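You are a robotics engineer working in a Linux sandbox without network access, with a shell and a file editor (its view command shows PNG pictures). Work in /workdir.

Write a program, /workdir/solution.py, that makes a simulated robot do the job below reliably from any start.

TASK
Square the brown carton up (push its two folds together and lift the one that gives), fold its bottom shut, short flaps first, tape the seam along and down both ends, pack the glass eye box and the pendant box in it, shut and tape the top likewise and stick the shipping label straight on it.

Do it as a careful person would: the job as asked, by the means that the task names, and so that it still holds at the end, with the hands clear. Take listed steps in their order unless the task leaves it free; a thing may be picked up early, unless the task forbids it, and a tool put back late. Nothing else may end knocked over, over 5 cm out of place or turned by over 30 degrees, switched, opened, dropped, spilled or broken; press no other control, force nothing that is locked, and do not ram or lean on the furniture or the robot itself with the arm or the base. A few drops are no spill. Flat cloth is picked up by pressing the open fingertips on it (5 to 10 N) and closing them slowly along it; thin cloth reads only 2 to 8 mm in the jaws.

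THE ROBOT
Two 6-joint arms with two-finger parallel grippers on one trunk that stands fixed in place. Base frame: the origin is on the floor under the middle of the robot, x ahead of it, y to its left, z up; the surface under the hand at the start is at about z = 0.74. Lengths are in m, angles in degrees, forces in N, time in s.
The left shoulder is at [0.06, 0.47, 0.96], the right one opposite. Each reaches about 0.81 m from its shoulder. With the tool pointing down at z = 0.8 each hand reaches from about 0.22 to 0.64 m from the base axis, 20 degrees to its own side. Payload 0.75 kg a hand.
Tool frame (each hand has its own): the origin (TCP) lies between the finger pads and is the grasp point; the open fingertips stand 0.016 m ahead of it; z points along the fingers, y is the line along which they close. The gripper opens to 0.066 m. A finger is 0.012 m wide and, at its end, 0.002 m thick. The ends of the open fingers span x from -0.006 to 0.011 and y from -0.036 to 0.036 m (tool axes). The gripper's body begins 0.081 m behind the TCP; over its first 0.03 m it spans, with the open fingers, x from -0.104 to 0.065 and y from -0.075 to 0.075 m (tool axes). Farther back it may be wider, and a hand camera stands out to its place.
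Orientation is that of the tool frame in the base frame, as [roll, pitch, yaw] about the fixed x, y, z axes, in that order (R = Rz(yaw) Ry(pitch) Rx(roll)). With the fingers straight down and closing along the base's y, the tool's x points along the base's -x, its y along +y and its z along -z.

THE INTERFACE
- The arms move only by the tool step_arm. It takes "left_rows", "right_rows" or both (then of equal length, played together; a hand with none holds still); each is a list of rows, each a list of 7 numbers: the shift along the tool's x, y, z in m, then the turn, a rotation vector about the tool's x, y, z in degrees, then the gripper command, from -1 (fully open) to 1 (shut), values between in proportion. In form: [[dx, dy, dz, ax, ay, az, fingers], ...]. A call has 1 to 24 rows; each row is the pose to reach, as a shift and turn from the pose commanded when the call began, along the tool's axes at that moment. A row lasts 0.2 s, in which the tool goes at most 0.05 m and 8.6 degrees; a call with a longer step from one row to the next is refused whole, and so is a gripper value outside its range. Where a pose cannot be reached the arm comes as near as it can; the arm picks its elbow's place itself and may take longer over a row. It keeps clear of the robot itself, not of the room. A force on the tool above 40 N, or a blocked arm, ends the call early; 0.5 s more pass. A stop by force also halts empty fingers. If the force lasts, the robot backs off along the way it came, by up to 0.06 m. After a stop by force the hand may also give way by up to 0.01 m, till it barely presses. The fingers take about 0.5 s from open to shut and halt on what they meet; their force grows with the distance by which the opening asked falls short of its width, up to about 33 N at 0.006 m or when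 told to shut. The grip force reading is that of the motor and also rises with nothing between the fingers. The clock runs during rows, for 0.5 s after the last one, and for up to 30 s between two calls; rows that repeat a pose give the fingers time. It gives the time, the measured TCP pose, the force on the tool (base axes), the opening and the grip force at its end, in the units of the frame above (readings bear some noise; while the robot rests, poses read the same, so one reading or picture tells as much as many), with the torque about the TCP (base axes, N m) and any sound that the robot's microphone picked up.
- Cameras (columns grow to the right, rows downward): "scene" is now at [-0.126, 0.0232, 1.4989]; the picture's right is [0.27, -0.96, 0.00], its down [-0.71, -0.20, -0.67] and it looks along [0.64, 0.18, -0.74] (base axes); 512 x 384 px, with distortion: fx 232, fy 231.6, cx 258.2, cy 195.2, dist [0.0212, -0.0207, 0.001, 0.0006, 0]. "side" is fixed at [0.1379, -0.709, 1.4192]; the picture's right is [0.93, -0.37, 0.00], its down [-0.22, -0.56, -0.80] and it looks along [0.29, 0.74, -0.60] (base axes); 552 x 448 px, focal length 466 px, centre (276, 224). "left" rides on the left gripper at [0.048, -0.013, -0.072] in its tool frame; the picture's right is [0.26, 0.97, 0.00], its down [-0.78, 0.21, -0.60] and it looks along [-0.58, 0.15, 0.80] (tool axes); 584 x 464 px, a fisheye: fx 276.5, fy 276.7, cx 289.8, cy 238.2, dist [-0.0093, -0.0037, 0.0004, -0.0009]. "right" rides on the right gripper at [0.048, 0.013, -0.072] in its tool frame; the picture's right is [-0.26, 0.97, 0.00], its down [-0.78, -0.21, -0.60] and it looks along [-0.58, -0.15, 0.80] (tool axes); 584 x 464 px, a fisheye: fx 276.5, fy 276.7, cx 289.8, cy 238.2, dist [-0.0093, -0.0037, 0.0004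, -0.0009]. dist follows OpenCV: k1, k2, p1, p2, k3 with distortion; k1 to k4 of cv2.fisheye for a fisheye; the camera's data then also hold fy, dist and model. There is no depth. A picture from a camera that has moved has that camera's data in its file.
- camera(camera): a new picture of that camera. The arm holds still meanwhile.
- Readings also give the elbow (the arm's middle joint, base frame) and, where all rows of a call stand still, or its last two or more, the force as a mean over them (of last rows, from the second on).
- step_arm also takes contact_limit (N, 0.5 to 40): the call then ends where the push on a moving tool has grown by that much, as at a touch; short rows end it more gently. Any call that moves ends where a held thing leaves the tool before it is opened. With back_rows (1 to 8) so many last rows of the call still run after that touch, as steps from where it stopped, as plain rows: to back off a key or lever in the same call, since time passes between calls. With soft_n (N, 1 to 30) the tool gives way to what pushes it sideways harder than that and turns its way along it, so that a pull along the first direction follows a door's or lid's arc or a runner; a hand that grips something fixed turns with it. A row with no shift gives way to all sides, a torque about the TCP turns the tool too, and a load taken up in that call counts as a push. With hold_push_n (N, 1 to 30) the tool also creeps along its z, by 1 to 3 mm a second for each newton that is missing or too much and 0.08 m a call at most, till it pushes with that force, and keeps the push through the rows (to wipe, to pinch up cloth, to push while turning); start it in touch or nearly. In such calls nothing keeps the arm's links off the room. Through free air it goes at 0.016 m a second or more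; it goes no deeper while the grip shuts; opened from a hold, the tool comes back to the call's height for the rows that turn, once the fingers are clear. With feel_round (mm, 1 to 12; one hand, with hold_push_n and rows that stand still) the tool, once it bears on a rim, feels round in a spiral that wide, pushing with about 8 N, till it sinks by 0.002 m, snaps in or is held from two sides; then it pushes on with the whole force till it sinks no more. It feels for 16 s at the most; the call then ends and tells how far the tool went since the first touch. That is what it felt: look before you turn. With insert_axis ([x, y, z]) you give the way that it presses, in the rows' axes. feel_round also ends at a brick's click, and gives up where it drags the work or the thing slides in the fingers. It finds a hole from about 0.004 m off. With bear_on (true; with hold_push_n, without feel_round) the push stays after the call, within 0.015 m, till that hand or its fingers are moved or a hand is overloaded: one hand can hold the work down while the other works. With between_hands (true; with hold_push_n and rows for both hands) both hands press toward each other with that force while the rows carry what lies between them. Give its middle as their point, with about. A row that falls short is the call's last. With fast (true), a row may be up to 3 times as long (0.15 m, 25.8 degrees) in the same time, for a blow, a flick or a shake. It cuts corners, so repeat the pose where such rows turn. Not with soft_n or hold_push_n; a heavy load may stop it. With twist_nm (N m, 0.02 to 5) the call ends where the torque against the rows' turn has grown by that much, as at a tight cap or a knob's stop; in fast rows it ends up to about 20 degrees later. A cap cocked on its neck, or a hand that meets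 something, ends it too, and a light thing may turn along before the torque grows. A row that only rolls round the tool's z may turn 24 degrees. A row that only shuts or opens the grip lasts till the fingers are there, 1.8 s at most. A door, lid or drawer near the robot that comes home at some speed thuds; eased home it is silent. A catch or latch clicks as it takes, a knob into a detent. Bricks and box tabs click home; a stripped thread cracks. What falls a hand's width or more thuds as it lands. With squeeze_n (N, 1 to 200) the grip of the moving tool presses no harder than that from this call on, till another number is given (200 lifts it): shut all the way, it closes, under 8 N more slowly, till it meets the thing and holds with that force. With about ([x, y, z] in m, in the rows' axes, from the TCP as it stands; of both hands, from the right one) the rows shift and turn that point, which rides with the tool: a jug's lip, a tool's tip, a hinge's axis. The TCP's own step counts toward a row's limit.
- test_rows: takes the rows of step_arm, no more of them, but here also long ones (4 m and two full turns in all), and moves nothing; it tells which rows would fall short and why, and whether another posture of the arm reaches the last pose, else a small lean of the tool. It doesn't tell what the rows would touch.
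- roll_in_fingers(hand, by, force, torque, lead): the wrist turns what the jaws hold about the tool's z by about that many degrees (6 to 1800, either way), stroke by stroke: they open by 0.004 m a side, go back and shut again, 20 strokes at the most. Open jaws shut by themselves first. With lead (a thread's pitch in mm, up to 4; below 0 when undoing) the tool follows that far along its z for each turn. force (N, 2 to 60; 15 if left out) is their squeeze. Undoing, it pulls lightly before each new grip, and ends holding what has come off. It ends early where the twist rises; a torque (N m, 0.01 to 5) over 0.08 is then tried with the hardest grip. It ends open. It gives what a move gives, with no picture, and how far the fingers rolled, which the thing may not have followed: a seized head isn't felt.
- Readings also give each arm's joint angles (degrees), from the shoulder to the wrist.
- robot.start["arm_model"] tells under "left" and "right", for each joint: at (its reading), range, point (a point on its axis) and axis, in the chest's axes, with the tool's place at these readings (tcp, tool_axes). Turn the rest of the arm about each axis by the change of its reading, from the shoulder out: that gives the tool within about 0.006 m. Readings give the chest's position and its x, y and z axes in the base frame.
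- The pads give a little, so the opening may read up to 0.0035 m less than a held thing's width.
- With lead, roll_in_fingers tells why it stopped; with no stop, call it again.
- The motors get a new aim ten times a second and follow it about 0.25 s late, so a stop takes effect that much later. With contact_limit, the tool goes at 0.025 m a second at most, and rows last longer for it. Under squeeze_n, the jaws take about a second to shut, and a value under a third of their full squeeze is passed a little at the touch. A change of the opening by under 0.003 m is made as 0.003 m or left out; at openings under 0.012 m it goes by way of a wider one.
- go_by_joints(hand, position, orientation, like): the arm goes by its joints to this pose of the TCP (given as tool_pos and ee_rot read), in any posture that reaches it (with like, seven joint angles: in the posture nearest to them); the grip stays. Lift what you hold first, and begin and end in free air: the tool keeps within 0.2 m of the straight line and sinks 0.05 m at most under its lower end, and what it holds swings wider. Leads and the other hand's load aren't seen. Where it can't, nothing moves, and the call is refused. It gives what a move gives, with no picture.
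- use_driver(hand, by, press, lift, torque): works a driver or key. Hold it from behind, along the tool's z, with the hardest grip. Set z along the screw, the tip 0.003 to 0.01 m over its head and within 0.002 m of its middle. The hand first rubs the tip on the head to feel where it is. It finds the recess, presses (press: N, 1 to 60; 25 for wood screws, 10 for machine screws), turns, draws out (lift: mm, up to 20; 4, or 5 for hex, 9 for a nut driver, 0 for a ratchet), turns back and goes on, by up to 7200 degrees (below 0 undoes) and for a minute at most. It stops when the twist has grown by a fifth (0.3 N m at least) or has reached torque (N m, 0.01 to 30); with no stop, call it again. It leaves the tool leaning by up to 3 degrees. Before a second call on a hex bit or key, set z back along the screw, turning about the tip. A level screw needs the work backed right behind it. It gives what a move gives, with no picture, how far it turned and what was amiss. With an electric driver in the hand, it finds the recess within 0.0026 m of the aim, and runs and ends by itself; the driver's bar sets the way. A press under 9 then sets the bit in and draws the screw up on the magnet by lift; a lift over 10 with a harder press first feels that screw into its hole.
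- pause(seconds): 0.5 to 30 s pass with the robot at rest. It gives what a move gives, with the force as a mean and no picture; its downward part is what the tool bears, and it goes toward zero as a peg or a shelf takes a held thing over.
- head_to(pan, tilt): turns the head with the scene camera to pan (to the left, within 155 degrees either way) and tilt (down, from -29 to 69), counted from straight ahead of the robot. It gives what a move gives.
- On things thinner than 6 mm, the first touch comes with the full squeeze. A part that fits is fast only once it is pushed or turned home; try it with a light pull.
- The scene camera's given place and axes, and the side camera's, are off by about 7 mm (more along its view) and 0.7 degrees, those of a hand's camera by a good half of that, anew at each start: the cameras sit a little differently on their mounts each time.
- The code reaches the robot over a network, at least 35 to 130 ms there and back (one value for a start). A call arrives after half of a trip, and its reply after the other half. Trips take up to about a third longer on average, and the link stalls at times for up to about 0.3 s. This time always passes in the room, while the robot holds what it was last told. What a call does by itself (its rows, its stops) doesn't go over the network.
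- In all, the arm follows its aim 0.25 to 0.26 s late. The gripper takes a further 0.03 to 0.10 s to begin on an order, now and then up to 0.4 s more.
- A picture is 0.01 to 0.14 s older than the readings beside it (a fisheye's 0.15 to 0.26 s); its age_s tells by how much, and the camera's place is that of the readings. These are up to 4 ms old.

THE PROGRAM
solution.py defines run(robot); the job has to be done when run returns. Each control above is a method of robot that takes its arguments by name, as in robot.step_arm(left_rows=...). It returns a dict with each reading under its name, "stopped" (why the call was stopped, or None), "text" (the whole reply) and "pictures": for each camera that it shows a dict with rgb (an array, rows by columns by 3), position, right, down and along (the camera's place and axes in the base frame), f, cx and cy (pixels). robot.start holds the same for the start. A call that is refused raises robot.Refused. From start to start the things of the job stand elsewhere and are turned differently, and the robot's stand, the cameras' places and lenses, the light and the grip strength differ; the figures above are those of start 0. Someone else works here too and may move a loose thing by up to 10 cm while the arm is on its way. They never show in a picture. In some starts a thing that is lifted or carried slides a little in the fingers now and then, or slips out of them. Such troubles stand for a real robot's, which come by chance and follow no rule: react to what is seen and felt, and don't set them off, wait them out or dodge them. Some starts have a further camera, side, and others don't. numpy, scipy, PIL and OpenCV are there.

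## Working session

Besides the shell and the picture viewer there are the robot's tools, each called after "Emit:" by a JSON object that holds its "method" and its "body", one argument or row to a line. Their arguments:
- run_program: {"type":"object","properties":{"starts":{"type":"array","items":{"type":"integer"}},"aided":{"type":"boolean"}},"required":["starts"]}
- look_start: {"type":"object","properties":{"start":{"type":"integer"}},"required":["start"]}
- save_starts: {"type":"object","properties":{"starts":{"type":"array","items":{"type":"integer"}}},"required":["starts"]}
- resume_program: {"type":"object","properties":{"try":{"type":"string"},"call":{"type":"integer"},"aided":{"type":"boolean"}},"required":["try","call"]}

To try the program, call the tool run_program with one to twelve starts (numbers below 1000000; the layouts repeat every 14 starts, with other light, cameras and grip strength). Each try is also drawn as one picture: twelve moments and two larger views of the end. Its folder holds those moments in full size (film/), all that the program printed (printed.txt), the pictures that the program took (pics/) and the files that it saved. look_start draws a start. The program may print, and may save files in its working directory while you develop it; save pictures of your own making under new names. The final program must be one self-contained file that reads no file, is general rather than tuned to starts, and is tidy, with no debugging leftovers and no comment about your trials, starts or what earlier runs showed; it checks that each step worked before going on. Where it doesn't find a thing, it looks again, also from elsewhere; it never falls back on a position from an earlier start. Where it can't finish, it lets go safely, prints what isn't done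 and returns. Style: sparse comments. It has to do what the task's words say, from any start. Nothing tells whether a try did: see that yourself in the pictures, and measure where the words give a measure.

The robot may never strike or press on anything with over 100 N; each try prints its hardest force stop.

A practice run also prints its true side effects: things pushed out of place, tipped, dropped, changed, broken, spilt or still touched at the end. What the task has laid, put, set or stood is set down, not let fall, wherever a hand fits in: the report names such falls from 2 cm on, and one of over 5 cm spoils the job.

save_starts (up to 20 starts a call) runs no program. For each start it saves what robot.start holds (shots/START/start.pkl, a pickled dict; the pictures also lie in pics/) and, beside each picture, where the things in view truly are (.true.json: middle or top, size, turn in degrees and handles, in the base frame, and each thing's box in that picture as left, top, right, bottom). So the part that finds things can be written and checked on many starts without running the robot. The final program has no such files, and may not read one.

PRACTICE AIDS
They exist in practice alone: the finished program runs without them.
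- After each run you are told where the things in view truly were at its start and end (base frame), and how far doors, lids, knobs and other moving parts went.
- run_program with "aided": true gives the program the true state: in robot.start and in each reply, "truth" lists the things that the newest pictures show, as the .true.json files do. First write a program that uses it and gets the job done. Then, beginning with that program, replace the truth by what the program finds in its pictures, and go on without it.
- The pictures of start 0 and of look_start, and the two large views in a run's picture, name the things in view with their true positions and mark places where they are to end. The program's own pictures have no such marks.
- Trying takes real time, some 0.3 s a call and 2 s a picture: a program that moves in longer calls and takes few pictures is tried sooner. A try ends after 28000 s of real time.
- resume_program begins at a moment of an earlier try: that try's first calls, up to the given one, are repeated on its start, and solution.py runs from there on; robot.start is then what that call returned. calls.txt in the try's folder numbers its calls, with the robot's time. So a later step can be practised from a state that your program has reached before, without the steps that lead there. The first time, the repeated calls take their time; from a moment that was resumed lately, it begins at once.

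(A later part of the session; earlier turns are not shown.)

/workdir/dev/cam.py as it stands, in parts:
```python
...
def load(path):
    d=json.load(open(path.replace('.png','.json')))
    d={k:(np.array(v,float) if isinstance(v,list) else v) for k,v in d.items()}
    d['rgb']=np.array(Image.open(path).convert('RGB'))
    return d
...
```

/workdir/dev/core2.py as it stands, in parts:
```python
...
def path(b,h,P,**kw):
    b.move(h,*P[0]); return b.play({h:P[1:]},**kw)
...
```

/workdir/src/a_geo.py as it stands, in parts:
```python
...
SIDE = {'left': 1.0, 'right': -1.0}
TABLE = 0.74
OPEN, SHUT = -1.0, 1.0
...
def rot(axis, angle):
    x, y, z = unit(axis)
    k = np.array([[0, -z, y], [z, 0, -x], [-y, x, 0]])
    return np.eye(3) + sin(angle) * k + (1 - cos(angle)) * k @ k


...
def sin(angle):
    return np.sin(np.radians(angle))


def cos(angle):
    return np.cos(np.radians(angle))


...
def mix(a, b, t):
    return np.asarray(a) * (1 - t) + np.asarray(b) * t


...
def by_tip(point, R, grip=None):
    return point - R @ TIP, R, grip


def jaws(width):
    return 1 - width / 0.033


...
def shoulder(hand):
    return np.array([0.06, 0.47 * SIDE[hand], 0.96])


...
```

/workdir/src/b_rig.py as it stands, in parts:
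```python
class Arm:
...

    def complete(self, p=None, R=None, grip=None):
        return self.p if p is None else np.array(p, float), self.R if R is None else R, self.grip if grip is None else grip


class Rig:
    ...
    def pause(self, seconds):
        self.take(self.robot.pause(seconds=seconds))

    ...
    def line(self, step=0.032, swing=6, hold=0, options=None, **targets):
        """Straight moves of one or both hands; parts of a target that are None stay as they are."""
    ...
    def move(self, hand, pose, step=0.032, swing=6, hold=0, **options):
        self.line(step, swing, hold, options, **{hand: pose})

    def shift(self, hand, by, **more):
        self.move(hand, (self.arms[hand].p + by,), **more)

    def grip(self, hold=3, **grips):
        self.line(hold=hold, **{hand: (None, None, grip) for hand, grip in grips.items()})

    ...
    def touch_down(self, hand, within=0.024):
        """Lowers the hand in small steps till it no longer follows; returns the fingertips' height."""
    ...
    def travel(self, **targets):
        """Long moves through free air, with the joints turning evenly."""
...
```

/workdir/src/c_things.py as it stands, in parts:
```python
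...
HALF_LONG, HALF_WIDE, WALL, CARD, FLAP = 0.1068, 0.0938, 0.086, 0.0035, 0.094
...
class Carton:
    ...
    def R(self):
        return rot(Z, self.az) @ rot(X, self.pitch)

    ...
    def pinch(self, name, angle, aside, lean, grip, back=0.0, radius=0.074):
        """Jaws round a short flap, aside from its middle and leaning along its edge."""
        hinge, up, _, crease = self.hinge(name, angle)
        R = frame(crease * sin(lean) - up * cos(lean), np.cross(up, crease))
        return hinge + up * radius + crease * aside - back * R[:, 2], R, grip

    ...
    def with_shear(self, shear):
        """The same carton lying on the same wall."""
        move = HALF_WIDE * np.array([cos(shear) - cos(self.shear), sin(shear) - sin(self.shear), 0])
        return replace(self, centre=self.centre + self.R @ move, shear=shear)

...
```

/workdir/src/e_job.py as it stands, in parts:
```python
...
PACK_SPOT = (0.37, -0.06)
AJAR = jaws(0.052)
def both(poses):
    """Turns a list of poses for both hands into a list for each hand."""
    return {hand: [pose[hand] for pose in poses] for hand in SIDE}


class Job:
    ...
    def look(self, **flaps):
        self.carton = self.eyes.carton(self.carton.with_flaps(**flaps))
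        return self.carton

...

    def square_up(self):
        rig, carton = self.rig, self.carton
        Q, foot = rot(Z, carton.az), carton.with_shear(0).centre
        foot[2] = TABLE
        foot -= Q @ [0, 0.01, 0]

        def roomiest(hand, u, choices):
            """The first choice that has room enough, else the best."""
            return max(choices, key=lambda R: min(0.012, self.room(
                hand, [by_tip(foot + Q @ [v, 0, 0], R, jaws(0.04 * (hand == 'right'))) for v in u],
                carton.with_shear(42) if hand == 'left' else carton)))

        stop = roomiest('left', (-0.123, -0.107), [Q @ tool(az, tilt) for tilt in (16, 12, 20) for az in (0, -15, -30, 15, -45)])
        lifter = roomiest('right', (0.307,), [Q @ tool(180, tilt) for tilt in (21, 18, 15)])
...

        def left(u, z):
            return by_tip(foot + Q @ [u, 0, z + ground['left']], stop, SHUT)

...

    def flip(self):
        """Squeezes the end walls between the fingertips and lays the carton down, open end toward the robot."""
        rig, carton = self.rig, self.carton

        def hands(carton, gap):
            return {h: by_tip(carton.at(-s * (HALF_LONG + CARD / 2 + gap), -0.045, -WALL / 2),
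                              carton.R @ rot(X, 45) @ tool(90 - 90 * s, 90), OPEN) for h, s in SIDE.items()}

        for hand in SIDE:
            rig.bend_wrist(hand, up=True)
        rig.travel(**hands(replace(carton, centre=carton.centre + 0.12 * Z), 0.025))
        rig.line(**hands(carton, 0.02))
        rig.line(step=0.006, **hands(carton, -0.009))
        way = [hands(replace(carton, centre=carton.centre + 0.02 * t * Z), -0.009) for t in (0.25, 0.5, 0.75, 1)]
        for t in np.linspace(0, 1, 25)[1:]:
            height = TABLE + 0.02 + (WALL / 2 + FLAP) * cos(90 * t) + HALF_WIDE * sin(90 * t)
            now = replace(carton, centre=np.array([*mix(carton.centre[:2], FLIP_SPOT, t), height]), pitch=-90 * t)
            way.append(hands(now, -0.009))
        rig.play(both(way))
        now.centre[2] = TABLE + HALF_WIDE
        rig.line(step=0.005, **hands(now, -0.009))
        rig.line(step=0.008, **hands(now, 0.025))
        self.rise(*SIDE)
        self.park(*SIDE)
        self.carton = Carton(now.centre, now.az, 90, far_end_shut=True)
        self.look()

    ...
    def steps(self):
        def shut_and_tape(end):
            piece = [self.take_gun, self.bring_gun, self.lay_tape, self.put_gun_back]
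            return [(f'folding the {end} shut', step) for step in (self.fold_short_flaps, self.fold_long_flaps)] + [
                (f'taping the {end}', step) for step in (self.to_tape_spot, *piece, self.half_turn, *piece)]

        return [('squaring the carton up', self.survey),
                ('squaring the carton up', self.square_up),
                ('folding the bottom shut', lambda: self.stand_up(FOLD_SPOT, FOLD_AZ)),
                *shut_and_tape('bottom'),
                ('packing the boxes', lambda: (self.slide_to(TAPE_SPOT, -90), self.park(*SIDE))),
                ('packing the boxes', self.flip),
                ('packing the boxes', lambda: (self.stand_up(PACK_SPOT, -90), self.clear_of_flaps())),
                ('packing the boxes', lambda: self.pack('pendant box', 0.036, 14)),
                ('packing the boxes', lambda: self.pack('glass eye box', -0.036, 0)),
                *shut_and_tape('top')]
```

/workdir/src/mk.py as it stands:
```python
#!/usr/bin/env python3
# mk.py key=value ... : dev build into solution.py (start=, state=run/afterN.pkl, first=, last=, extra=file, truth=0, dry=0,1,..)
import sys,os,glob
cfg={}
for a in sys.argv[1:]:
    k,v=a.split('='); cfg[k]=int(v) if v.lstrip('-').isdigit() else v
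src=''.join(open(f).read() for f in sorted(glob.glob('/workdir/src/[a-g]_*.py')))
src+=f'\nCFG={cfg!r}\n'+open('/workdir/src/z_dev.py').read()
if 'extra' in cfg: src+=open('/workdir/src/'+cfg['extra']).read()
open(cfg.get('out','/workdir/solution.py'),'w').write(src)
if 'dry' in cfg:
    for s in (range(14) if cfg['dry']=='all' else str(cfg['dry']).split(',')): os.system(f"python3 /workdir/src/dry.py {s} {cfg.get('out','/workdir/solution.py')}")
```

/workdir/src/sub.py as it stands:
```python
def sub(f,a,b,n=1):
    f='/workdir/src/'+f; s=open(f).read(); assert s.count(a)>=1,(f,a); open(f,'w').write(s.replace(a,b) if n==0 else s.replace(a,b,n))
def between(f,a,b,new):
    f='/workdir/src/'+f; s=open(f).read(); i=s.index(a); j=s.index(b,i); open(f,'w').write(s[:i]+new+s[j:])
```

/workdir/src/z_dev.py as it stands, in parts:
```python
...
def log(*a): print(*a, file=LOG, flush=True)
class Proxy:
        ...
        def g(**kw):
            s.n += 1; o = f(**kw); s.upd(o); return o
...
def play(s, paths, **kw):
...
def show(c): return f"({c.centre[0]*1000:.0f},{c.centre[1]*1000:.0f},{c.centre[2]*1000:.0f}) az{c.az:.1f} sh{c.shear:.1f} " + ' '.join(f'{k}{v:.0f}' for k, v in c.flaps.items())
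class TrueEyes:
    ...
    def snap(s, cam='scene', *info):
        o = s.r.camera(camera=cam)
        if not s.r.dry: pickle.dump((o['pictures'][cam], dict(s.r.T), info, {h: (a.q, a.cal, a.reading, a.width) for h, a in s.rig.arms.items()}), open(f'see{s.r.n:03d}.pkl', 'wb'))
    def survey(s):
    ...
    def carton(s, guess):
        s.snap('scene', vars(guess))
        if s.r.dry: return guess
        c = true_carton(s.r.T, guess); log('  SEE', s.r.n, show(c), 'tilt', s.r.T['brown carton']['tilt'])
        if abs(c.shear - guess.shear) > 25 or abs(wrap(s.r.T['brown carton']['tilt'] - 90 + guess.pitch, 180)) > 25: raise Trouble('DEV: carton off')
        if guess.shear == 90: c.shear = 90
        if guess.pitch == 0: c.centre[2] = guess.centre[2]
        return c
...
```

View /workdir/runs/056_start0/film.png

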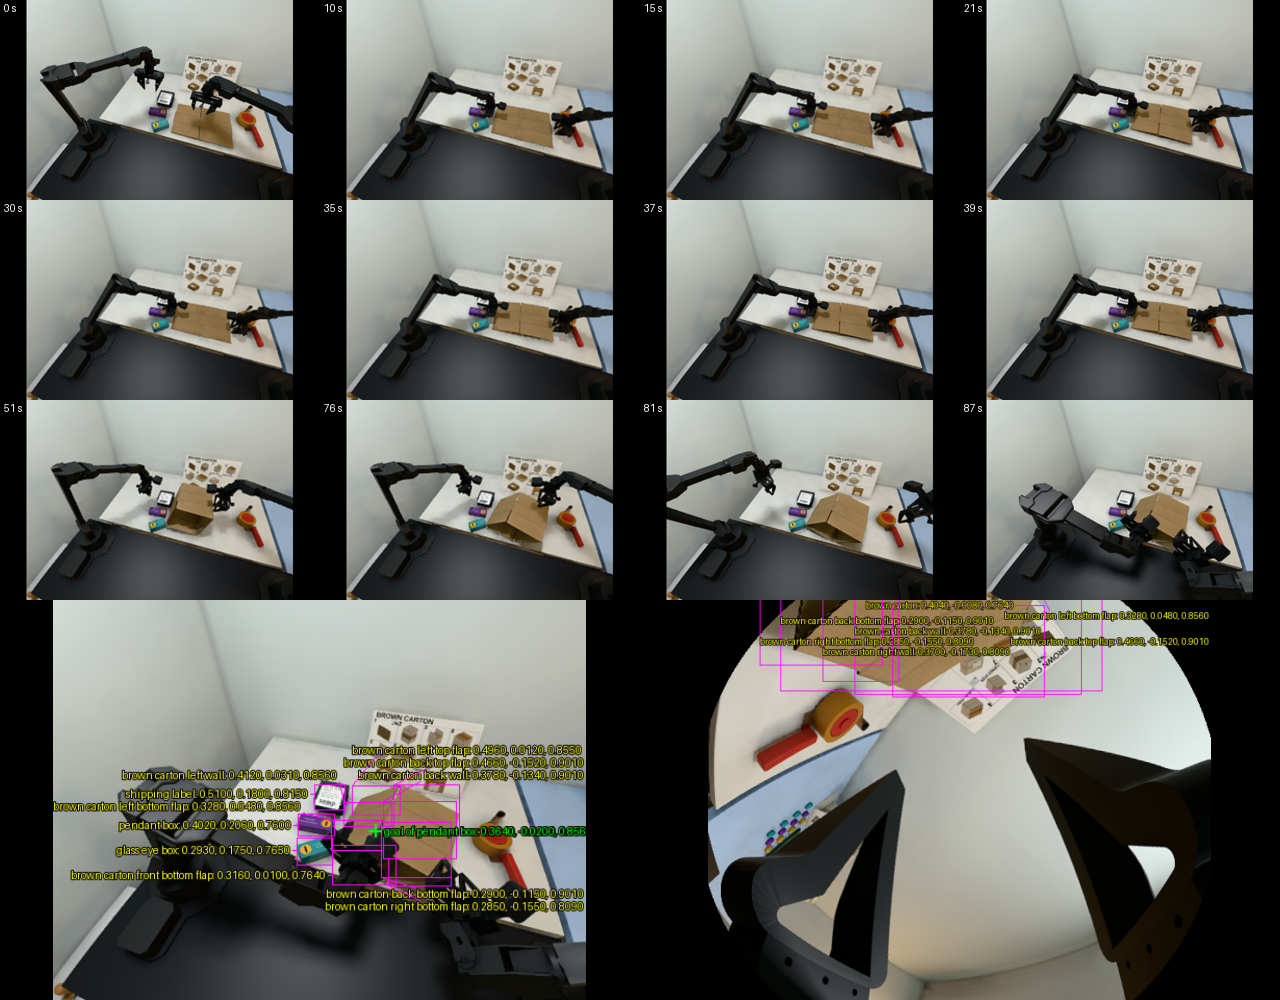

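```bash
cd /workdir/src; cat > /tmp/ed.py <<'EOF'
import sys; sys.path.insert(0,'/workdir/src')
from sub import *
sub('b_rig.py','''    def complete(self,''','''    def give(self, p, force):
        """How far past p the hand must be sent to push there with this force."""
        around = np.cross(Z, p - shoulder(self.name))
        return around * (around @ force) / 125 + force / 2500

    def complete(self,''')
between('e_job.py','''        def left(u, z):''','''    def flip(self):''','''        def left(u, z, push=0.0):
            p = foot + Q @ [u, 0, z + ground['left']]
            return by_tip(p + rig.left.give(p, push * Q[:, 0]), stop, SHUT)

        def right(u, z, push=0.0):
            p = foot + Q @ [u, 0, z + ground['right']]
            return by_tip(p + rig.right.give(p, -push * Q[:, 0]), lifter, jaws(0.04))

        def arc(angle):
            return right(0.105 + 0.174 * cos(angle) + 0.004 * sin(angle), 0.174 * sin(angle) + 0.004)

        rig.travel(left=left(-0.123, 0.12), right=right(0.307, 0.12))
        rig.line(left=left(-0.123, 0.025), right=right(0.307, 0.025))
        rig.line(step=0.008, left=left(-0.123, 0.008), right=right(0.307, 0.008))
        ground = {hand: rig.touch_down(hand) - TABLE for hand in SIDE}
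        rig.line(step=0.008, left=left(-0.12, 0.002), right=right(0.305, 0.005))
        rig.line(step=0.004, left=left(-0.112, 0.001), right=right(0.291, 0.005))
        rig.line(step=0.004, left=left(-0.112, 0.001, 8), right=right(0.291, 0.005, 8))
        self.look()
        rig.move('right', right(0.29, 0.022, 8), step=0.003)
        rig.line(step=0.003, hold=2, left=left(-0.112, 0.001, push), right=right(0.289, 0.022, push))
        self.look()
        rig.line(step=0.005, left=left(-0.112, 0.001, 6), right=right(0.278, 0.063, 6))
        rig.line(step=0.007, left=left(-0.112, 0.001), right=arc(36))
        self.carton = carton.with_shear(34)
        self.look()
        rig.shift('left', Q @ [-0.015, 0, 0.03], step=0.01)
        rig.shift('left', Q @ [-0.17, 0, 0.14])
        rig.play({'right': [arc(angle) for angle in np.arange(38, 93, 2.5)]})
        self.carton = self.carton.with_shear(90)
        self.look()

    def near_flaps(self, carton, grip, bend=0, back=0.0):
        return {h: carton.pinch(name, -bend, 0.05, -18, grip, back, 0.07) for h, name in zip(SIDE, 'LR')}

    def take_near_flaps(self, *hands):
        rig, carton = self.rig, self.carton

        def poses(carton, grip, back=0.0):
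            return {h: pose for h, pose in self.near_flaps(carton, grip, back=back).items() if h in hands}

        rig.travel(**poses(replace(carton, centre=carton.centre + 0.12 * Z), AJAR, 0.06))
        rig.line(**poses(carton, AJAR, 0.05))
        rig.line(step=0.01, **poses(carton, AJAR))
        rig.grip(**dict.fromkeys(hands, SHUT))

    def set_creases(self):
        """Holds the carton folded past square for a while, so that it does not spring back flat."""
        rig = self.rig
        self.take_near_flaps('left')
        self.look()
        rig.shift('right', self.carton.R @ [0.03, 0.02, 0], step=0.008)
        rig.shift('right', self.carton.R @ [0.03, 0.09, 0])
        self.look()
        self.take_near_flaps('right')
        self.look()
        self.carton = carton = replace(self.carton.with_shear(90), centre=self.carton.with_shear(90).centre + 0.008 * Z)
        square = self.near_flaps(carton, SHUT)
        rig.line(step=0.004, **square)

        def folded(shear):
            inward = carton.R[:, 0] * HALF_LONG * (1 - sin(shear))
            return dict(left=(square['left'][0] + inward - 2 * HALF_LONG * cos(shear) * Z,), right=(square['right'][0] - inward,))

        way = [folded(shear) for shear in np.arange(90, 141, 5)]
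        rig.play(both(way))
        self.eyes.snap()
        rig.pause(12)
        rig.play(both(way[::-1]))
        self.look()

    def stand_up(self, spot, az):
        """Turns the end that the hands hold upward."""
        rig, carton = self.rig, self.carton
        start, way = carton.centre[2], []
        below = WALL / 2 + (2 * CARD if carton.far_end_shut else FLAP)
        for t in np.linspace(0, 1, 5)[1:]:
            height = mix(start, TABLE + HALF_WIDE + 0.02, t)
            way.append(self.near_flaps(replace(carton, centre=np.array([*carton.centre[:2], height])), SHUT))
        for t in np.linspace(0, 1, 25)[1:]:
            pitch = 90 * (1 - t)
            height = TABLE + 0.02 + below * cos(pitch) + HALF_WIDE * sin(pitch)
            now = replace(carton, centre=np.array([*mix(carton.centre[:2], spot, t), height]), pitch=pitch,
                          az=mix(carton.az, az, t))
            way.append(self.near_flaps(now, SHUT, 42 * min(1, 1.5 * t)))
        rig.play(both(way))
        now.centre[2] = TABLE + below - 0.001
        rig.line(step=0.005, **self.near_flaps(now, SHUT, 42))
        rig.line(**self.near_flaps(now, SHUT, 24))
        rig.line(hold=2, **self.near_flaps(now, AJAR, 22))
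        self.carton = now
        self.look(L=-21, R=-21)

''')
sub('e_job.py','def square_up(self):','def square_up(self, push=13):')
sub('e_job.py','''                ('folding the bottom shut', lambda: self.stand_up(FOLD''','''                ('squaring the carton up', self.set_creases),
                ('folding the bottom shut', lambda: self.stand_up(FOLD''')
sub('e_job.py','''lambda: (self.stand_up(PACK_SPOT''','''lambda: (self.take_near_flaps(*SIDE), self.stand_up(PACK_SPOT''')
sub('e_job.py','''        foot -= Q @ [0, 0.01, 0]\n''','''        foot -= Q @ [0, 0.004, 0]\n''')
sub('z_dev.py','''        if guess.shear == 90: c.shear = 90''','''        if guess.shear == 90 and guess.pitch == 0: c.shear = 90''')
EOF
python3 /tmp/ed.py; python3 mk.py start=0 last=3 dry=all 2>&1 | cut -c1-220
```

```text
[0] calls 50 t 81 
  1:square_up: L table=-14@15, L feeder=-6@10, R table=-7@9, L pendant box=8@8, R gun=8@9
[1] calls 50 t 80 
  1:square_up: L table=-12@15, R table=-7@9 
  2:set_creases: L platform=8@27
[2] calls 50 t 81 
  1:square_up: L table=-8@15, R table=-6@9 
  2:set_creases: L platform=9@27, R platform=1@36
[3] calls 50 t 81 
  1:square_up: L glass eye box=-4@8, L pendant box=-4@8, L table=-13@15, R table=-10@10 
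  2:set_creases: L platform=5@27
[4] calls 50 t 81 
  1:square_up: L table=-15@15, L pendant box=2@8, R table=-6@9 
  2:set_creases: R platform=7@36
[5] calls 50 t 82 
  1:square_up: L table=-15@15, R table=-6@9, L feeder=7@10 
  3:<lambda>: L jump=-33@45
[6] calls 50 t 81 
  1:square_up: R gun=-18@11, L feeder=-8@8, L table=-14@15, R table=-10@10
[7] calls 50 t 80 
  1:square_up: L table=-14@15, L feeder=-6@10, R table=-7@9, R gun=8@9
[8] calls 50 t 80 
  1:square_up: L pendant box=-10@8, L table=-14@15, L feeder=-0@18, R table=-7@9, R gun=8@9
[9] calls 50 t 82 
  1:square_up: L feeder=-1@17, L pendant box=-7@17, L table=-13@15, R table=-6@9, R gun=8@9 
  2:set_creases: L platform=6@27, R platform=4@36
[10] calls 50 t 80 
  1:square_up: R gun=-13@9, L pendant box=-0@8, L table=-15@15, R table=-7@9
[11] calls 50 t 80 
  1:square_up: R gun=-22@9, L table=-18@15, R table=-10@10
[12] calls 50 t 80 
  1:square_up: L pendant box=-10@8, L table=-14@15, L feeder=-0@18, R table=-7@9, R gun=8@9
[13] calls 49 t 81 
  1:square_up: L table=-9@11, L feeder=-6@11, L pendant box=5@8, R table=-7@9 
  2:set_creases: L platform=8@27, R platform=1@35
```

```bash
cd /workdir; cat src/guns.json 2>/dev/null | cut -c1-600; cat > tmp/lay.py <<'EOF'
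import json,glob,numpy as np,cv2,os
G=json.load(open('/workdir/src/guns.json')) if os.path.exists('/workdir/src/guns.json') else {}
W=np.full((2*330,7*0+4*400,3),255,np.uint8); W=np.full((4*290,4*400,3),255,np.uint8)
for s in range(14):
    T={}
    for f in glob.glob(f'/workdir/shots/{s}/pics/*.true.json'):
        for t in json.load(open(f))['things']: T[t['name']]=t
    if 'red tape gun' not in T and str(s) in G: g=G[str(s)]; T['red tape gun']={'centre':g[:2],'yaw':g[2]}
    ox,oy=(s%4)*400,(s//4)*290
    px=lambda p:(int(ox+170-p[1]*380),int(oy+285-(p[0]-0.12)*380))
    def rect(c,yaw,lo,hi,col):
        a=np.radians(yaw);R=np.array([[np.cos(a),-np.sin(a)],[np.sin(a),np.cos(a)]])
        cv2.polylines(W,[np.array([px(np.array(c[:2])+R@[x,y]) for x,y in((lo[0],lo[1]),(hi[0],lo[1]),(hi[0],hi[1]),(lo[0],hi[1]))])],True,col,1)
    c=T['brown carton'];rect(c['centre'],c['yaw'],(-.107,-.137),(.295,.137),(40,90,140));rect(c['centre'],c['yaw'],(-.107,-.043),(.295,.043),(40,90,140))
    for n,col in(('glass eye box',(160,160,0)),('pendant box',(160,0,160)),('label feeder',(0,0,0)),('shipping label',(150,150,150)),('leaflet',(0,150,0))):
        if n in T: t=T[n];h=np.array(t['size'][:2])/2;rect(t['centre'],t['yaw'],-h,h,col)
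    if 'red tape gun' in T:
        t=T['red tape gun'];rect(t['centre'],t['yaw'],(-.153,-.025),(-.031,-.003),(0,0,255));rect(t['centre'],t['yaw'],(.077,-.062),(.153,.003),(0,0,255));a=np.radians(t['yaw']);cv2.circle(W,px(np.array(t['centre'][:2])+[.034*np.cos(a)-.008*np.sin(a),.034*np.sin(a)+.008*np.cos(a)]),20,(0,120,255))
    cv2.line(W,px((.19,.44)),px((.19,-.58)),(0,0,0));cv2.line(W,px((.385,0.02)),px((.385,-.17)),(255,0,0));cv2.line(W,px((.29,-.075)),px((.48,-.075)),(255,0,0))
    cv2.putText(W,str(s),(ox+5,oy+20),0,.6,(0,0,0),2);cv2.rectangle(W,(ox,oy),(ox+399,oy+289),(200,200,200))
    print(s,'gun' if 'red tape gun' in T else 'NOGUN',end=' ')
cv2.imwrite('/workdir/tmp/lay.png',W)
EOF
python3 tmp/lay.py
```

```text
0 NOGUN 1 NOGUN 2 gun 3 NOGUN 4 NOGUN 5 gun 6 NOGUN 7 NOGUN 8 NOGUN 9 gun 10 NOGUN 11 NOGUN 12 gun 13 gun 
```

View /workdir/tmp/lay.png

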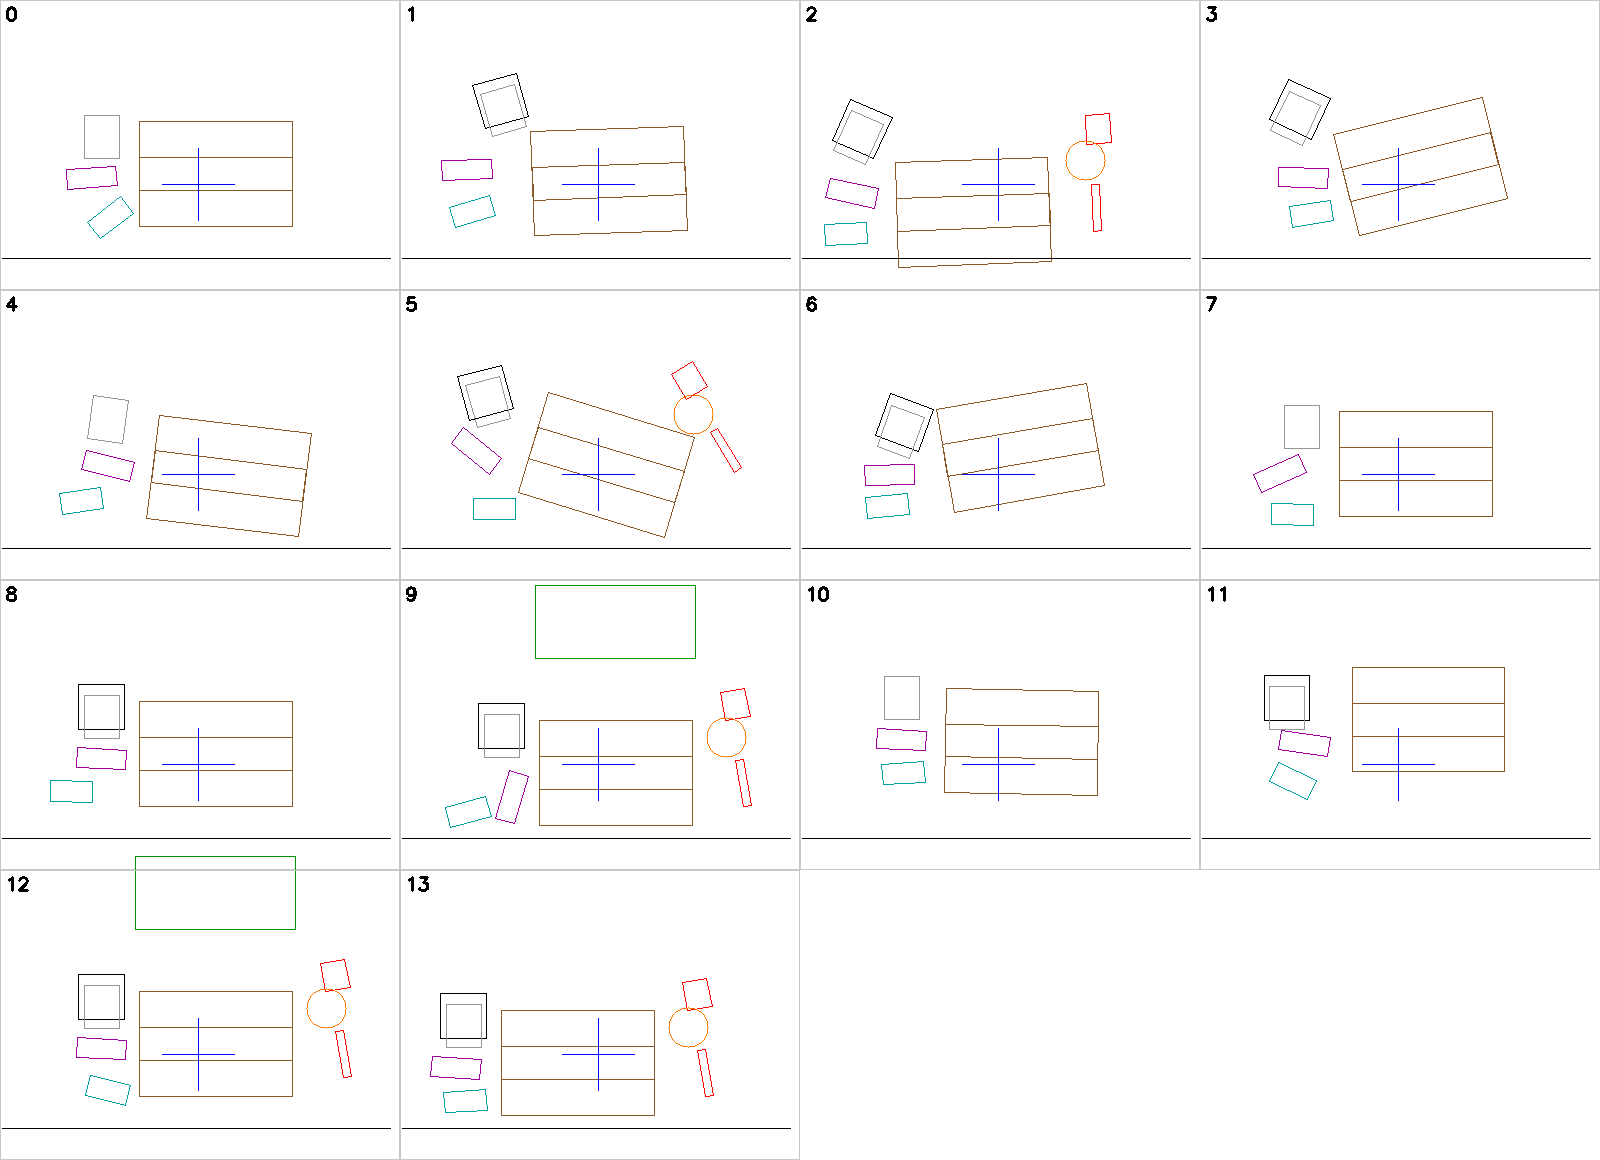

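```bash
cd /workdir/src; python3 mk.py start=0 state=054_start0/after0.pkl last=6 dry=0 2>&1 | cut -c1-220
```

```text
[0] calls 97 t 151 
  1:square_up: L table=-14@15, L feeder=-6@10, R table=-7@9, L pendant box=7@8, R gun=8@9 
  4:fold_short_flaps: hands=12@70 
  6:to_tape_spot: hands=5@93
```

Emit:
{"method": "resume_program", "body": {
  "try": "054_start0",
  "call": 4,
  "aided": true
}}

```text
start 0: the program ran to its end; ended at 36 s after 23 calls; force stops 0; side effects: none; picture: runs/057_start0/film.png
truly, at the start (base frame, m): brown carton middle [0.412, -0.028, 0.742], turned -90.0 degrees; glass eye box middle [0.297, 0.156, 0.765], turned -52.0 degrees; brown carton inside top [0.375, -0.028, 0.836], turned -90.0 degrees; pendant box middle [0.402, 0.206, 0.76], turned 94.0 degrees; shipping label middle [0.51, 0.18, 0.815], turned -90.0 degrees; brown carton left bottom flap middle [0.326, -0.015, 0.749], turned to 0.0 degrees (shut 90.0, open 0.0); brown carton front bottom flap middle [0.322, -0.028, 0.742], turned to 0.0 degrees (shut 90.0, open 0.0); brown carton left wall middle [0.412, -0.015, 0.749], turned to 2.0 degrees (shut 90.0, open 0.0); brown carton back bottom flap middle [0.322, -0.212, 0.752], turned to 0.0 degrees (shut 90.0, open 0.0); brown carton back wall middle [0.412, -0.212, 0.752], turned to 178.0 degrees (shut 90.0, open 0.0); brown carton right bottom flap middle [0.326, -0.225, 0.745], turned to -0.0 degrees (shut 90.0, open 0.0); brown carton left top flap middle [0.498, -0.015, 0.749], turned to 0.0 degrees (shut 90.0, open 0.0); brown carton front top flap middle [0.502, -0.028, 0.742], turned to 0.0 degrees (shut 90.0, open 0.0); brown carton right wall middle [0.412, -0.225, 0.745], turned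 to 2.0 degrees (shut 90.0, open 0.0); brown carton back top flap middle [0.502, -0.212, 0.752], turned to 0.0 degrees (shut 90.0, open 0.0); brown carton right top flap middle [0.498, -0.225, 0.745], turned to -0.0 degrees (shut 90.0, open 0.0)
truly, at the end (base frame, m): brown carton middle [0.415, -0.009, 0.742], turned -89.0 degrees; glass eye box middle [0.297, 0.156, 0.765], turned -52.0 degrees; brown carton inside top [0.378, -0.009, 0.836], turned -89.0 degrees; pendant box middle [0.402, 0.206, 0.76], turned 94.0 degrees; shipping label middle [0.51, 0.18, 0.815], turned -90.0 degrees; brown carton back wall middle [0.417, -0.193, 0.756], turned to 176.7 degrees (shut 90.0, open 0.0); brown carton right wall middle [0.417, -0.206, 0.747], turned to 3.3 degrees (shut 90.0, open 0.0); brown carton back bottom flap middle [0.327, -0.195, 0.756], turned to 0.0 degrees (shut 90.0, open 0.0); brown carton back top flap middle [0.507, -0.192, 0.756], turned to 0.2 degrees (shut 90.0, open 0.0); brown carton right bottom flap middle [0.331, -0.207, 0.747], turned to 0.3 degrees (shut 90.0, open 0.0); label feeder middle [0.536, 0.18, 0.777], turned -90.0 degrees; brown carton right top flap middle [0.504, -0.205, 0.747], turned to 0.1 degrees (shut 90.0, open 0.0); brown carton left wall middle [0.415, 0.004, 0.751], turned to 3.3 degrees (shut 90.0, open 0.0); brown carton left bottom flap middle [0.328, 0.003, 0.751], turned to -0.0 degrees (shut 90.0, open 0.0); brown carton front bottom flap middle [0.325, -0.01, 0.742], turned to 0.3 degrees (shut 90.0, open 0.0); brown carton left top flap middle [0.501, 0.005, 0.751], turned to 0.2 degrees (shut 90.0, open 0.0)
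truly, parts that move: brown carton left bottom flap turns from 90 (shut) to 0 (open) degrees: 0 at the start, -0.1 to 0 on the way, -0 at the end; brown carton front bottom flap turns from 90 (shut) to 0 (open) degrees: 0 at the start, 0 to 0.3 on the way, 0.3 at the end; brown carton left wall turns from 90 (shut) to 0 (open) degrees: 2 at the start, 2 to 30.9 on the way, 3.3 at the end; brown carton back bottom flap turns from 90 (shut) to 0 (open) degrees: 0 at the start, 0 to 0 on the way, 0 at the end; brown carton back wall turns from 90 (shut) to 0 (open) degrees: 178 at the start, 149.1 to 178 on the way, 176.7 at the end; brown carton right bottom flap turns from 90 (shut) to 0 (open) degrees: -0 at the start, -0 to 0.3 on the way, 0.3 at the end; brown carton left top flap turns from 90 (shut) to 0 (open) degrees: 0 at the start, 0 to 0.2 on the way, 0.2 at the end; brown carton front top flap turns from 90 (shut) to 0 (open) degrees: 0 at the start, 0 to 0.1 on the way, 0.1 at the end
```

```bash
cd /workdir; W=125 ./lg
```

```text
/workdir/runs/057_start0/
STEP 1 square_up
5 7s l(408,96,876) e-1,-3,0 r0 F-3,2,0 w0.0 r(408,-337,876) e1,0,3 r0 F0,0,1 w40.0  
6 9s l(408,96,781) e-4,0,1 r0 F0,0,1 w0.0 r(408,-337,781) e0,-2,3 r0 F1,0,2 w40.0  
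7 10s l(408,96,764) e-4,1,-3 r1 F-2,1,1 w0.0 r(408,-337,764) e-1,-2,1 r1 F1,0,1 w40.0  
8 11s l(408,96,761) e-4,1,-2 r1 F-2,3,1 w0.0  
9 11s l(408,96,758) e-4,1,-1 r0 F-1,1,2 w0.0  
10 12s l(408,96,755) e-4,1,1 r0 F-4,4,8 w0.0  
11 13s l(408,96,752) e-4,1,4 r0 F-8,8,14 w0.0  
12 14s r(408,-337,761) e-2,-1,0 r0 F-2,-1,5 w39.7  
13 15s r(408,-337,758) e-2,-1,3 r0 F-8,-4,17 w38.9  
14 16s l(408,93,758) e1,-1,2 r0 F0,2,-2 w0.0 r(408,-335,766) e-3,1,-2 r0 F0,-1,-3 w40.0  
15 17s l(408,85,757) e1,0,-1 r0 F-3,3,0 w0.0 r(408,-321,766) e1,0,1 r0 F-2,-2,1 w40.0  
16 19s l(399,74,757) e10,11,-1 r1 F-3,8,1 w0.0 r(405,-310,766) e7,-11,1 r1 F-2,-5,2 w40.0  
  SEE 17 (412,-117,747) az-90.5 sh2.0 L0 R-0 F0 K0 tilt 0
18 21s r(405,-309,783) e7,-11,1 r1 F1,-4,-3 w40.0  
19 22s l(394,67,757) e17,18,-1 r2 F-3,12,4 w0.0 r(402,-301,783) e12,-18,1 r2 F2,-9,0 w40.0  
  SEE 20 (412,-116,755) az-90.8 sh7.1 L0 R-0 F0 K0 tilt 0
21 25s l(402,77,757) e8,9,-1 r1 F3,2,0 w0.0 r(405,-300,824) e6,-13,-1 r1 F0,-6,-2 w40.0  
22 27s l(408,85,757) e2,4,-1 r1 F2,-1,-2 w0.0 r(408,-278,867) e4,-10,-1 r1 F-1,-4,-3 w40.0  
  SEE 23 (414,-99,796) az-90.3 sh30.9 L0 R-0 F0 K0 tilt 2
24 28s l(408,100,787) e1,2,-3 r0 F3,-4,-2 w0.0  
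25 30s l(408,270,927) e1,1,-1 r0 F4,-2,-2 w0.0  
26 35s r(408,-137,939) e1,0,1 r0 F-4,-3,-1 w40.0  
  SEE 27 (416,-101,749) az-89.5 sh3.3 L-0 R0 F0 K0 tilt 0
ERROR Trouble('DEV: carton off') square_up:553 look:478 carton:976
```

```bash
cd /workdir; cat dev/e5.py | cut -c1-260; cut -c1-170 runs/011_start1/log.txt | tail -42
```

```text
def run(robot):
    b=Bot(robot,CAL[1]); data=[]
    b.move('right',[0.42,-0.42,1.0],tool(0,20)); b.look('right')
    g=[t for n,t in b.T.items() if 'tape' in n][0]; c=np.array(g['centre']); Q=rot(Z,g['yaw'])
    for tgt,R,d in [([0,0,0],tool(0,-20),0.25),([0.09,0,0],tool(0,-15),0.17),([-0.07,0,0],tool(0,-30),0.17),([0.09,0,0],tool(-80,10),0.18),([-0.04,0,0],tool(-90,10),0.18),([0.09,0,0],tool(80,10),0.18),([-0.04,0,0],tool(90,10),0.18)]:
        p=aim('right',c+Q@tgt,R,d)
        try:
            b.move('right',[*b.p['right'][:2],0.92]); b.move('right',[*p[:2],0.92],R); b.move('right',p,R,hold=1)
            data.append(calpic(b,'right',b.look('right')))
        except RuntimeError as e: log(e)
    pickle.dump((g,data),open('gun.pkl','wb'))
TRUTH 42  ([0.394, 0.0, 0.742], -88.0, 0) lb=-0 fb=0 kb=0 rb=-0 lt=1 ft=0 kt=0 rt=-0 lw=129 kw=51 rw=129
TRUTH 46 held ([0.394, 0.0, 0.742], -88.0, 0) lb=-0 fb=0 kb=0 rb=0 lt=1 ft=0 kt=0 rt=0 lw=129 kw=51 rw=129
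47 139 r [ 0.398 -0.021  0.939] e [ 0 -4 -6] [-1  1  0] F [5 5 1] w 39.9
TRUTH 48 rel ([0.394, 0.0, 0.742], -88.0, 0) lb=-0 fb=0 kb=0 rb=0 lt=1 ft=0 kt=0 rt=0 lw=116 kw=64 rw=116
49 145 r [ 0.398 -0.121  0.979] e [ 0 -4 -5] [0 1 0] F [4 3 0] w 39.9
TRUTH 50 rel ([0.394, 0.0, 0.742], -88.0, 0) lb=-0 fb=0 kb=0 rb=0 lt=1 ft=0 kt=0 rt=0 lw=78 kw=102 rw=78
51 148 r [ 0.398 -0.171  1.019] e [ 1 -4 -5] [0 1 0] F [5 4 0] w 39.9
TRUTH 52 rel ([0.394, 0.0, 0.742], -88.0, 0) lb=-0 fb=0 kb=0 rb=0 lt=1 ft=0 kt=0 rt=0 lw=78 kw=102 rw=78
TRUTH 54 rel ([0.394, 0.0, 0.742], -88.0, 0) lb=-0 fb=0 kb=0 rb=0 lt=1 ft=0 kt=0 rt=0 lw=78 kw=102 rw=78
SAVED free call 54
```

```bash
cd /workdir; tail -28 runs/011_start1/solution.py | cut -c1-260; grep -E "TRUTH" runs/011_start1/log.txt | head -3 | cut -c1-150; for r in 008 009 010; do echo $r; grep -hE "TRUTH" runs/${r}_start*/log.txt | cut -c1-140 | sed 's/lb=.*lw/lw/' | head -22; done
```

```text
        short=lambda n:''.join(w[0] if w!='back' else 'k' for w in n.split()[2:4])
        log('TRUTH',s.calls,tag,c and (c['centre'],c['yaw'],c['tilt']),' '.join(f"{short(n)}={T[n]['now']:.0f}" for n in sorted(T,key=lambda n:n.split()[3:4]) if 'now' in T[n]))
        for n in names: log('   ',T.get(n))
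SAG={'left':0.11,'right':0.03}
CAL=pickle.load(open('/workdir/dev/cal.pkl','rb'))
def tool(az,tilt,roll=0): return rot(Z,az)@rot(Y,-tilt)@DOWN@rot(Z,roll)
def calpic(b,h,c):
    dp,dR=b.err(h,b.q(h)); p=np.array(b.o[h+'_tool_pos']); R=rpy(b.o[h+'_ee_rot']); m=b.cal[h]
    c=dict(c); Q=dR@R@Rot.from_rotvec(m[6:9],degrees=True).as_matrix()@R.T
    c['position']=p+dp+dR@(c['position']-p+R@m[9:12]/1000)
    for k in('right','down','along'): c[k]=Q@c[k]
    return c
def camto(h,cam,target,up):
    z=unit(np.array(target)-cam); A=frame(z,-np.array(up,float))
    s=SIDE[h]; M=np.array([[0.26*s,0.97,0],[-0.78,0.21*s,-0.6],[-0.58,0.15*s,0.8]]).T
    u,_,v=np.linalg.svd(M); R=A@(u@v).T
    return cam-R@[0.048,-0.013*s,-0.072],R
def tip(p,R): return np.array(p,float)-R@[0.0025,0,0.016]
def tipof(b,h): return b.pos(h)+b.ori(h)@[0.0025,0,0.016]
def run(robot):
    b=Bot(robot,CAL[1],'/workdir/runs/009_start1/over.pkl'); b.show()
    for i in range(3): b.pause(30)
    b.look('scene'); b.show('held')
    b.by('right',[0,-0.02,0.04],step=0.005); b.look('scene'); b.show('rel')
    b.by('right',[0,-0.10,0.04],step=0.005); b.look('scene'); b.show('rel')
    b.by('right',[0,-0.05,0.04],step=0.005); b.look('scene'); b.show('rel')
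    b.pause(30); b.look('side'); b.show('rel')
    b.save('free')
TRUTH 42  ([0.394, 0.0, 0.742], -88.0, 0) lb=-0 fb=0 kb=0 rb=-0 lt=1 ft=0 kt=0 rt=-0 lw=129 kw=51 rw=129
TRUTH 46 held ([0.394, 0.0, 0.742], -88.0, 0) lb=-0 fb=0 kb=0 rb=0 lt=1 ft=0 kt=0 rt=0 lw=129 kw=51 rw=129
TRUTH 48 rel ([0.394, 0.0, 0.742], -88.0, 0) lb=-0 fb=0 kb=0 rb=0 lt=1 ft=0 kt=0 rt=0 lw=116 kw=64 rw=116
008
TRUTH 14  ([0.391, -0.005, 0.742], -89.0, 0) lw=2 kw=178 rw=2
TRUTH 18  ([0.393, -0.001, 0.742], -90.0, 0) lw=2 kw=178 rw=2
TRUTH 20  ([0.394, -0.001, 0.744], -90.0, 1) lw=2 kw=178 rw=2
TRUTH 22  ([0.395, 0.0, 0.746], -89.0, 2) lw=2 kw=178 rw=2
TRUTH 24 8 ([0.396, 0.003, 0.761], -90.0, 11) lw=2 kw=178 rw=2
TRUTH 26 28 ([0.398, 0.002, 0.742], -90.0, 0) lw=44 kw=137 rw=44
TRUTH 28 48 ([0.398, 0.001, 0.742], -90.0, 0) lw=64 kw=116 rw=64
TRUTH 30 68 ([0.398, 0.001, 0.742], -90.0, 0) lw=85 kw=95 rw=85
TRUTH 32 rel ([0.397, -0.005, 0.742], -89.0, 0) lw=11 kw=169 rw=85
TRUTH 34 rel ([0.397, -0.005, 0.742], -89.0, 0) lw=11 kw=169 rw=85
009
TRUTH 30  ([0.398, 0.001, 0.742], -90.0, 0) lw=85 kw=95 rw=85
TRUTH 33  ([0.398, 0.0, 0.742], -90.0, 0) lw=85 kw=95 rw=85
TRUTH 36 88 ([0.398, 0.0, 0.742], -90.0, 0) lw=97 kw=83 rw=97
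TRUTH 38 98 ([0.398, 0.0, 0.742], -90.0, 0) lw=107 kw=73 rw=107
TRUTH 40 108 ([0.395, -0.002, 0.742], -90.0, 0) lw=120 kw=60 rw=120
TRUTH 42 118 ([0.394, 0.0, 0.742], -88.0, 0) lw=129 kw=51 rw=129
TRUTH 44 rel ([0.394, 0.001, 0.742], -88.0, 0) lw=116 kw=64 rw=116
TRUTH 46 rel ([0.394, 0.001, 0.742], -88.0, 0) lw=54 kw=126 rw=54
TRUTH 48 rel ([0.394, 0.001, 0.742], -88.0, 0) lw=54 kw=126 rw=54
010
TRUTH 30  ([0.398, 0.001, 0.742], -90.0, 0) lw=85 kw=95 rw=85
TRUTH 33  ([0.391, -0.106, 0.742], -90.0, 0) lw=84 kw=96 rw=84
TRUTH 37 130 ([0.389, -0.109, 0.742], -90.0, 0) lw=131 kw=49 rw=131
TRUTH 39 150 ([0.403, -0.068, 0.742], -89.0, 0) lw=135 kw=45 rw=135
TRUTH 41 165 ([0.408, -0.042, 0.742], -87.0, 0) lw=135 kw=45 rw=135
```

```bash
cd /workdir; sed -n '/^def run/,$p' runs/008_start1/solution.py | cut -c1-220
```

```text
def run(robot):
    b=Bot(robot,CAL[1],'/workdir/runs/007_start1/touch.pkl'); b.show()
    c=b.T['brown carton']; a=c['yaw']+90; Q=rot(Z,a); o=np.array([*c['centre'][:2],0.74])
    P=lambda x,y,z:o+Q@[x,y,z]
    RR=b.R['right']
    for k in range(2):
        b.by('right',Q@[0,0.007,0.0],step=0.003); log(b.F('left'))
    for k in range(3):
        b.by('right',Q@[0,0.001,0.008],step=0.003); b.look('scene'); b.show(); log(b.F('left'))
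    for th0 in (8,28,48,68):
        path=[(tip(P(0,-0.105-0.170*np.cos(np.radians(t))-0.004*np.sin(np.radians(t)),0.170*np.sin(np.radians(t))+0.004),RR),RR,-0.2) for t in np.linspace(th0,th0+20,8)]
        b.play({'right':path}); b.look('side'); b.show(th0)
    b.save('up')
    b.by('right',Q@[0,-0.1,0],step=0.01); b.look('side'); b.show('rel')
    b.pause(3); b.look('side'); b.show('rel')
```

```bash
cd /workdir/src; cat > /tmp/ed.py <<'EOF'
import sys; sys.path.insert(0,'/workdir/src')
from sub import *
between('e_job.py','''        def right(u, z, push=0.0):''','''        rig.travel(left=left(-0.123''','''        def right(u, z, push=0.0, hook=0.0):
            p = foot + Q @ [u, 0, z + ground['right']]
            return by_tip(p + rig.right.give(p, -push * Q[:, 0]), rot(Q[:, 1], hook) @ lifter, jaws(0.04))

        def arc(angle):
            return right(0.105 + 0.168 * cos(angle) + 0.006 * sin(angle), 0.168 * sin(angle) - 0.002,
                         hook=np.interp(angle, (15, 45), (0, 34)))

''')
between('e_job.py','''        rig.line(step=0.005, left=left(-0.112, 0.001, 6)''','''    def near_flaps''','''        rig.line(step=0.005, left=left(-0.112, 0.001, 6), right=right(0.283, 0.05, 6))
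        rig.line(step=0.006, swing=3, left=left(-0.112, 0.001, 2), right=arc(25))
        self.eyes.snap('scene', 'p')
        rig.play({'right': [arc(angle) for angle in np.arange(27.5, 48, 2.5)]})
        self.carton = carton.with_shear(47)
        self.look()
        rig.shift('left', Q @ [-0.008, 0, 0], step=0.002)
        self.look()
        rig.shift('left', Q @ [-0.01, 0, 0.04], step=0.01)
        rig.shift('left', Q @ [-0.17, 0, 0.14])
        self.look()
        rig.play({'right': [arc(angle) for angle in np.arange(50, 68, 2.5)]})
        self.carton = self.carton.with_shear(68)
        self.look()
        rig.play({'right': [arc(angle) for angle in np.arange(70, 91, 2.5)]})
        self.carton = self.carton.with_shear(90)
        self.look()

''')
sub('z_dev.py','''        if not s.r.dry: pickle.dump(''','''        if info[:1] == ('p',) and not s.r.dry: t = s.r.T; log('  PEEK', s.r.n, t['brown carton']['centre'], t['brown carton']['yaw'], t['brown carton']['tilt'], 'sh', t['brown carton left wall']['now'])
        if not s.r.dry: pickle.dump(''')
sub('e_job.py','''        self.eyes.snap()\n''','''        self.eyes.snap('scene', 'p')\n''')
sub('z_dev.py','''log('  SEE', s.r.n, show(c), 'tilt',''','''log('  SEE', s.r.n, show(c), 'foot', np.round(np.array(s.r.T['brown carton']['centre']) * 1000), 'tilt',''')
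EOF
python3 /tmp/ed.py; python3 mk.py start=0 state=054_start0/after0.pkl last=6 dry=0 cc=1 quiet=19 2>&1 | cut -c1-220
```

```text
[0] calls 104 t 157 
  1:square_up: L table=-14@15, L feeder=-6@10, R table=-7@9, L pendant box=7@8, R gun=8@9, L body-carton=-1@24 
  4:fold_short_flaps: R body-carton=-2@77, L body-carton=-2@74, hands=12@77 
  5:fold_long_flaps: R body-carton=-0@85, L body-carton=0@92 
  6:to_tape_spot: hands=5@100
```

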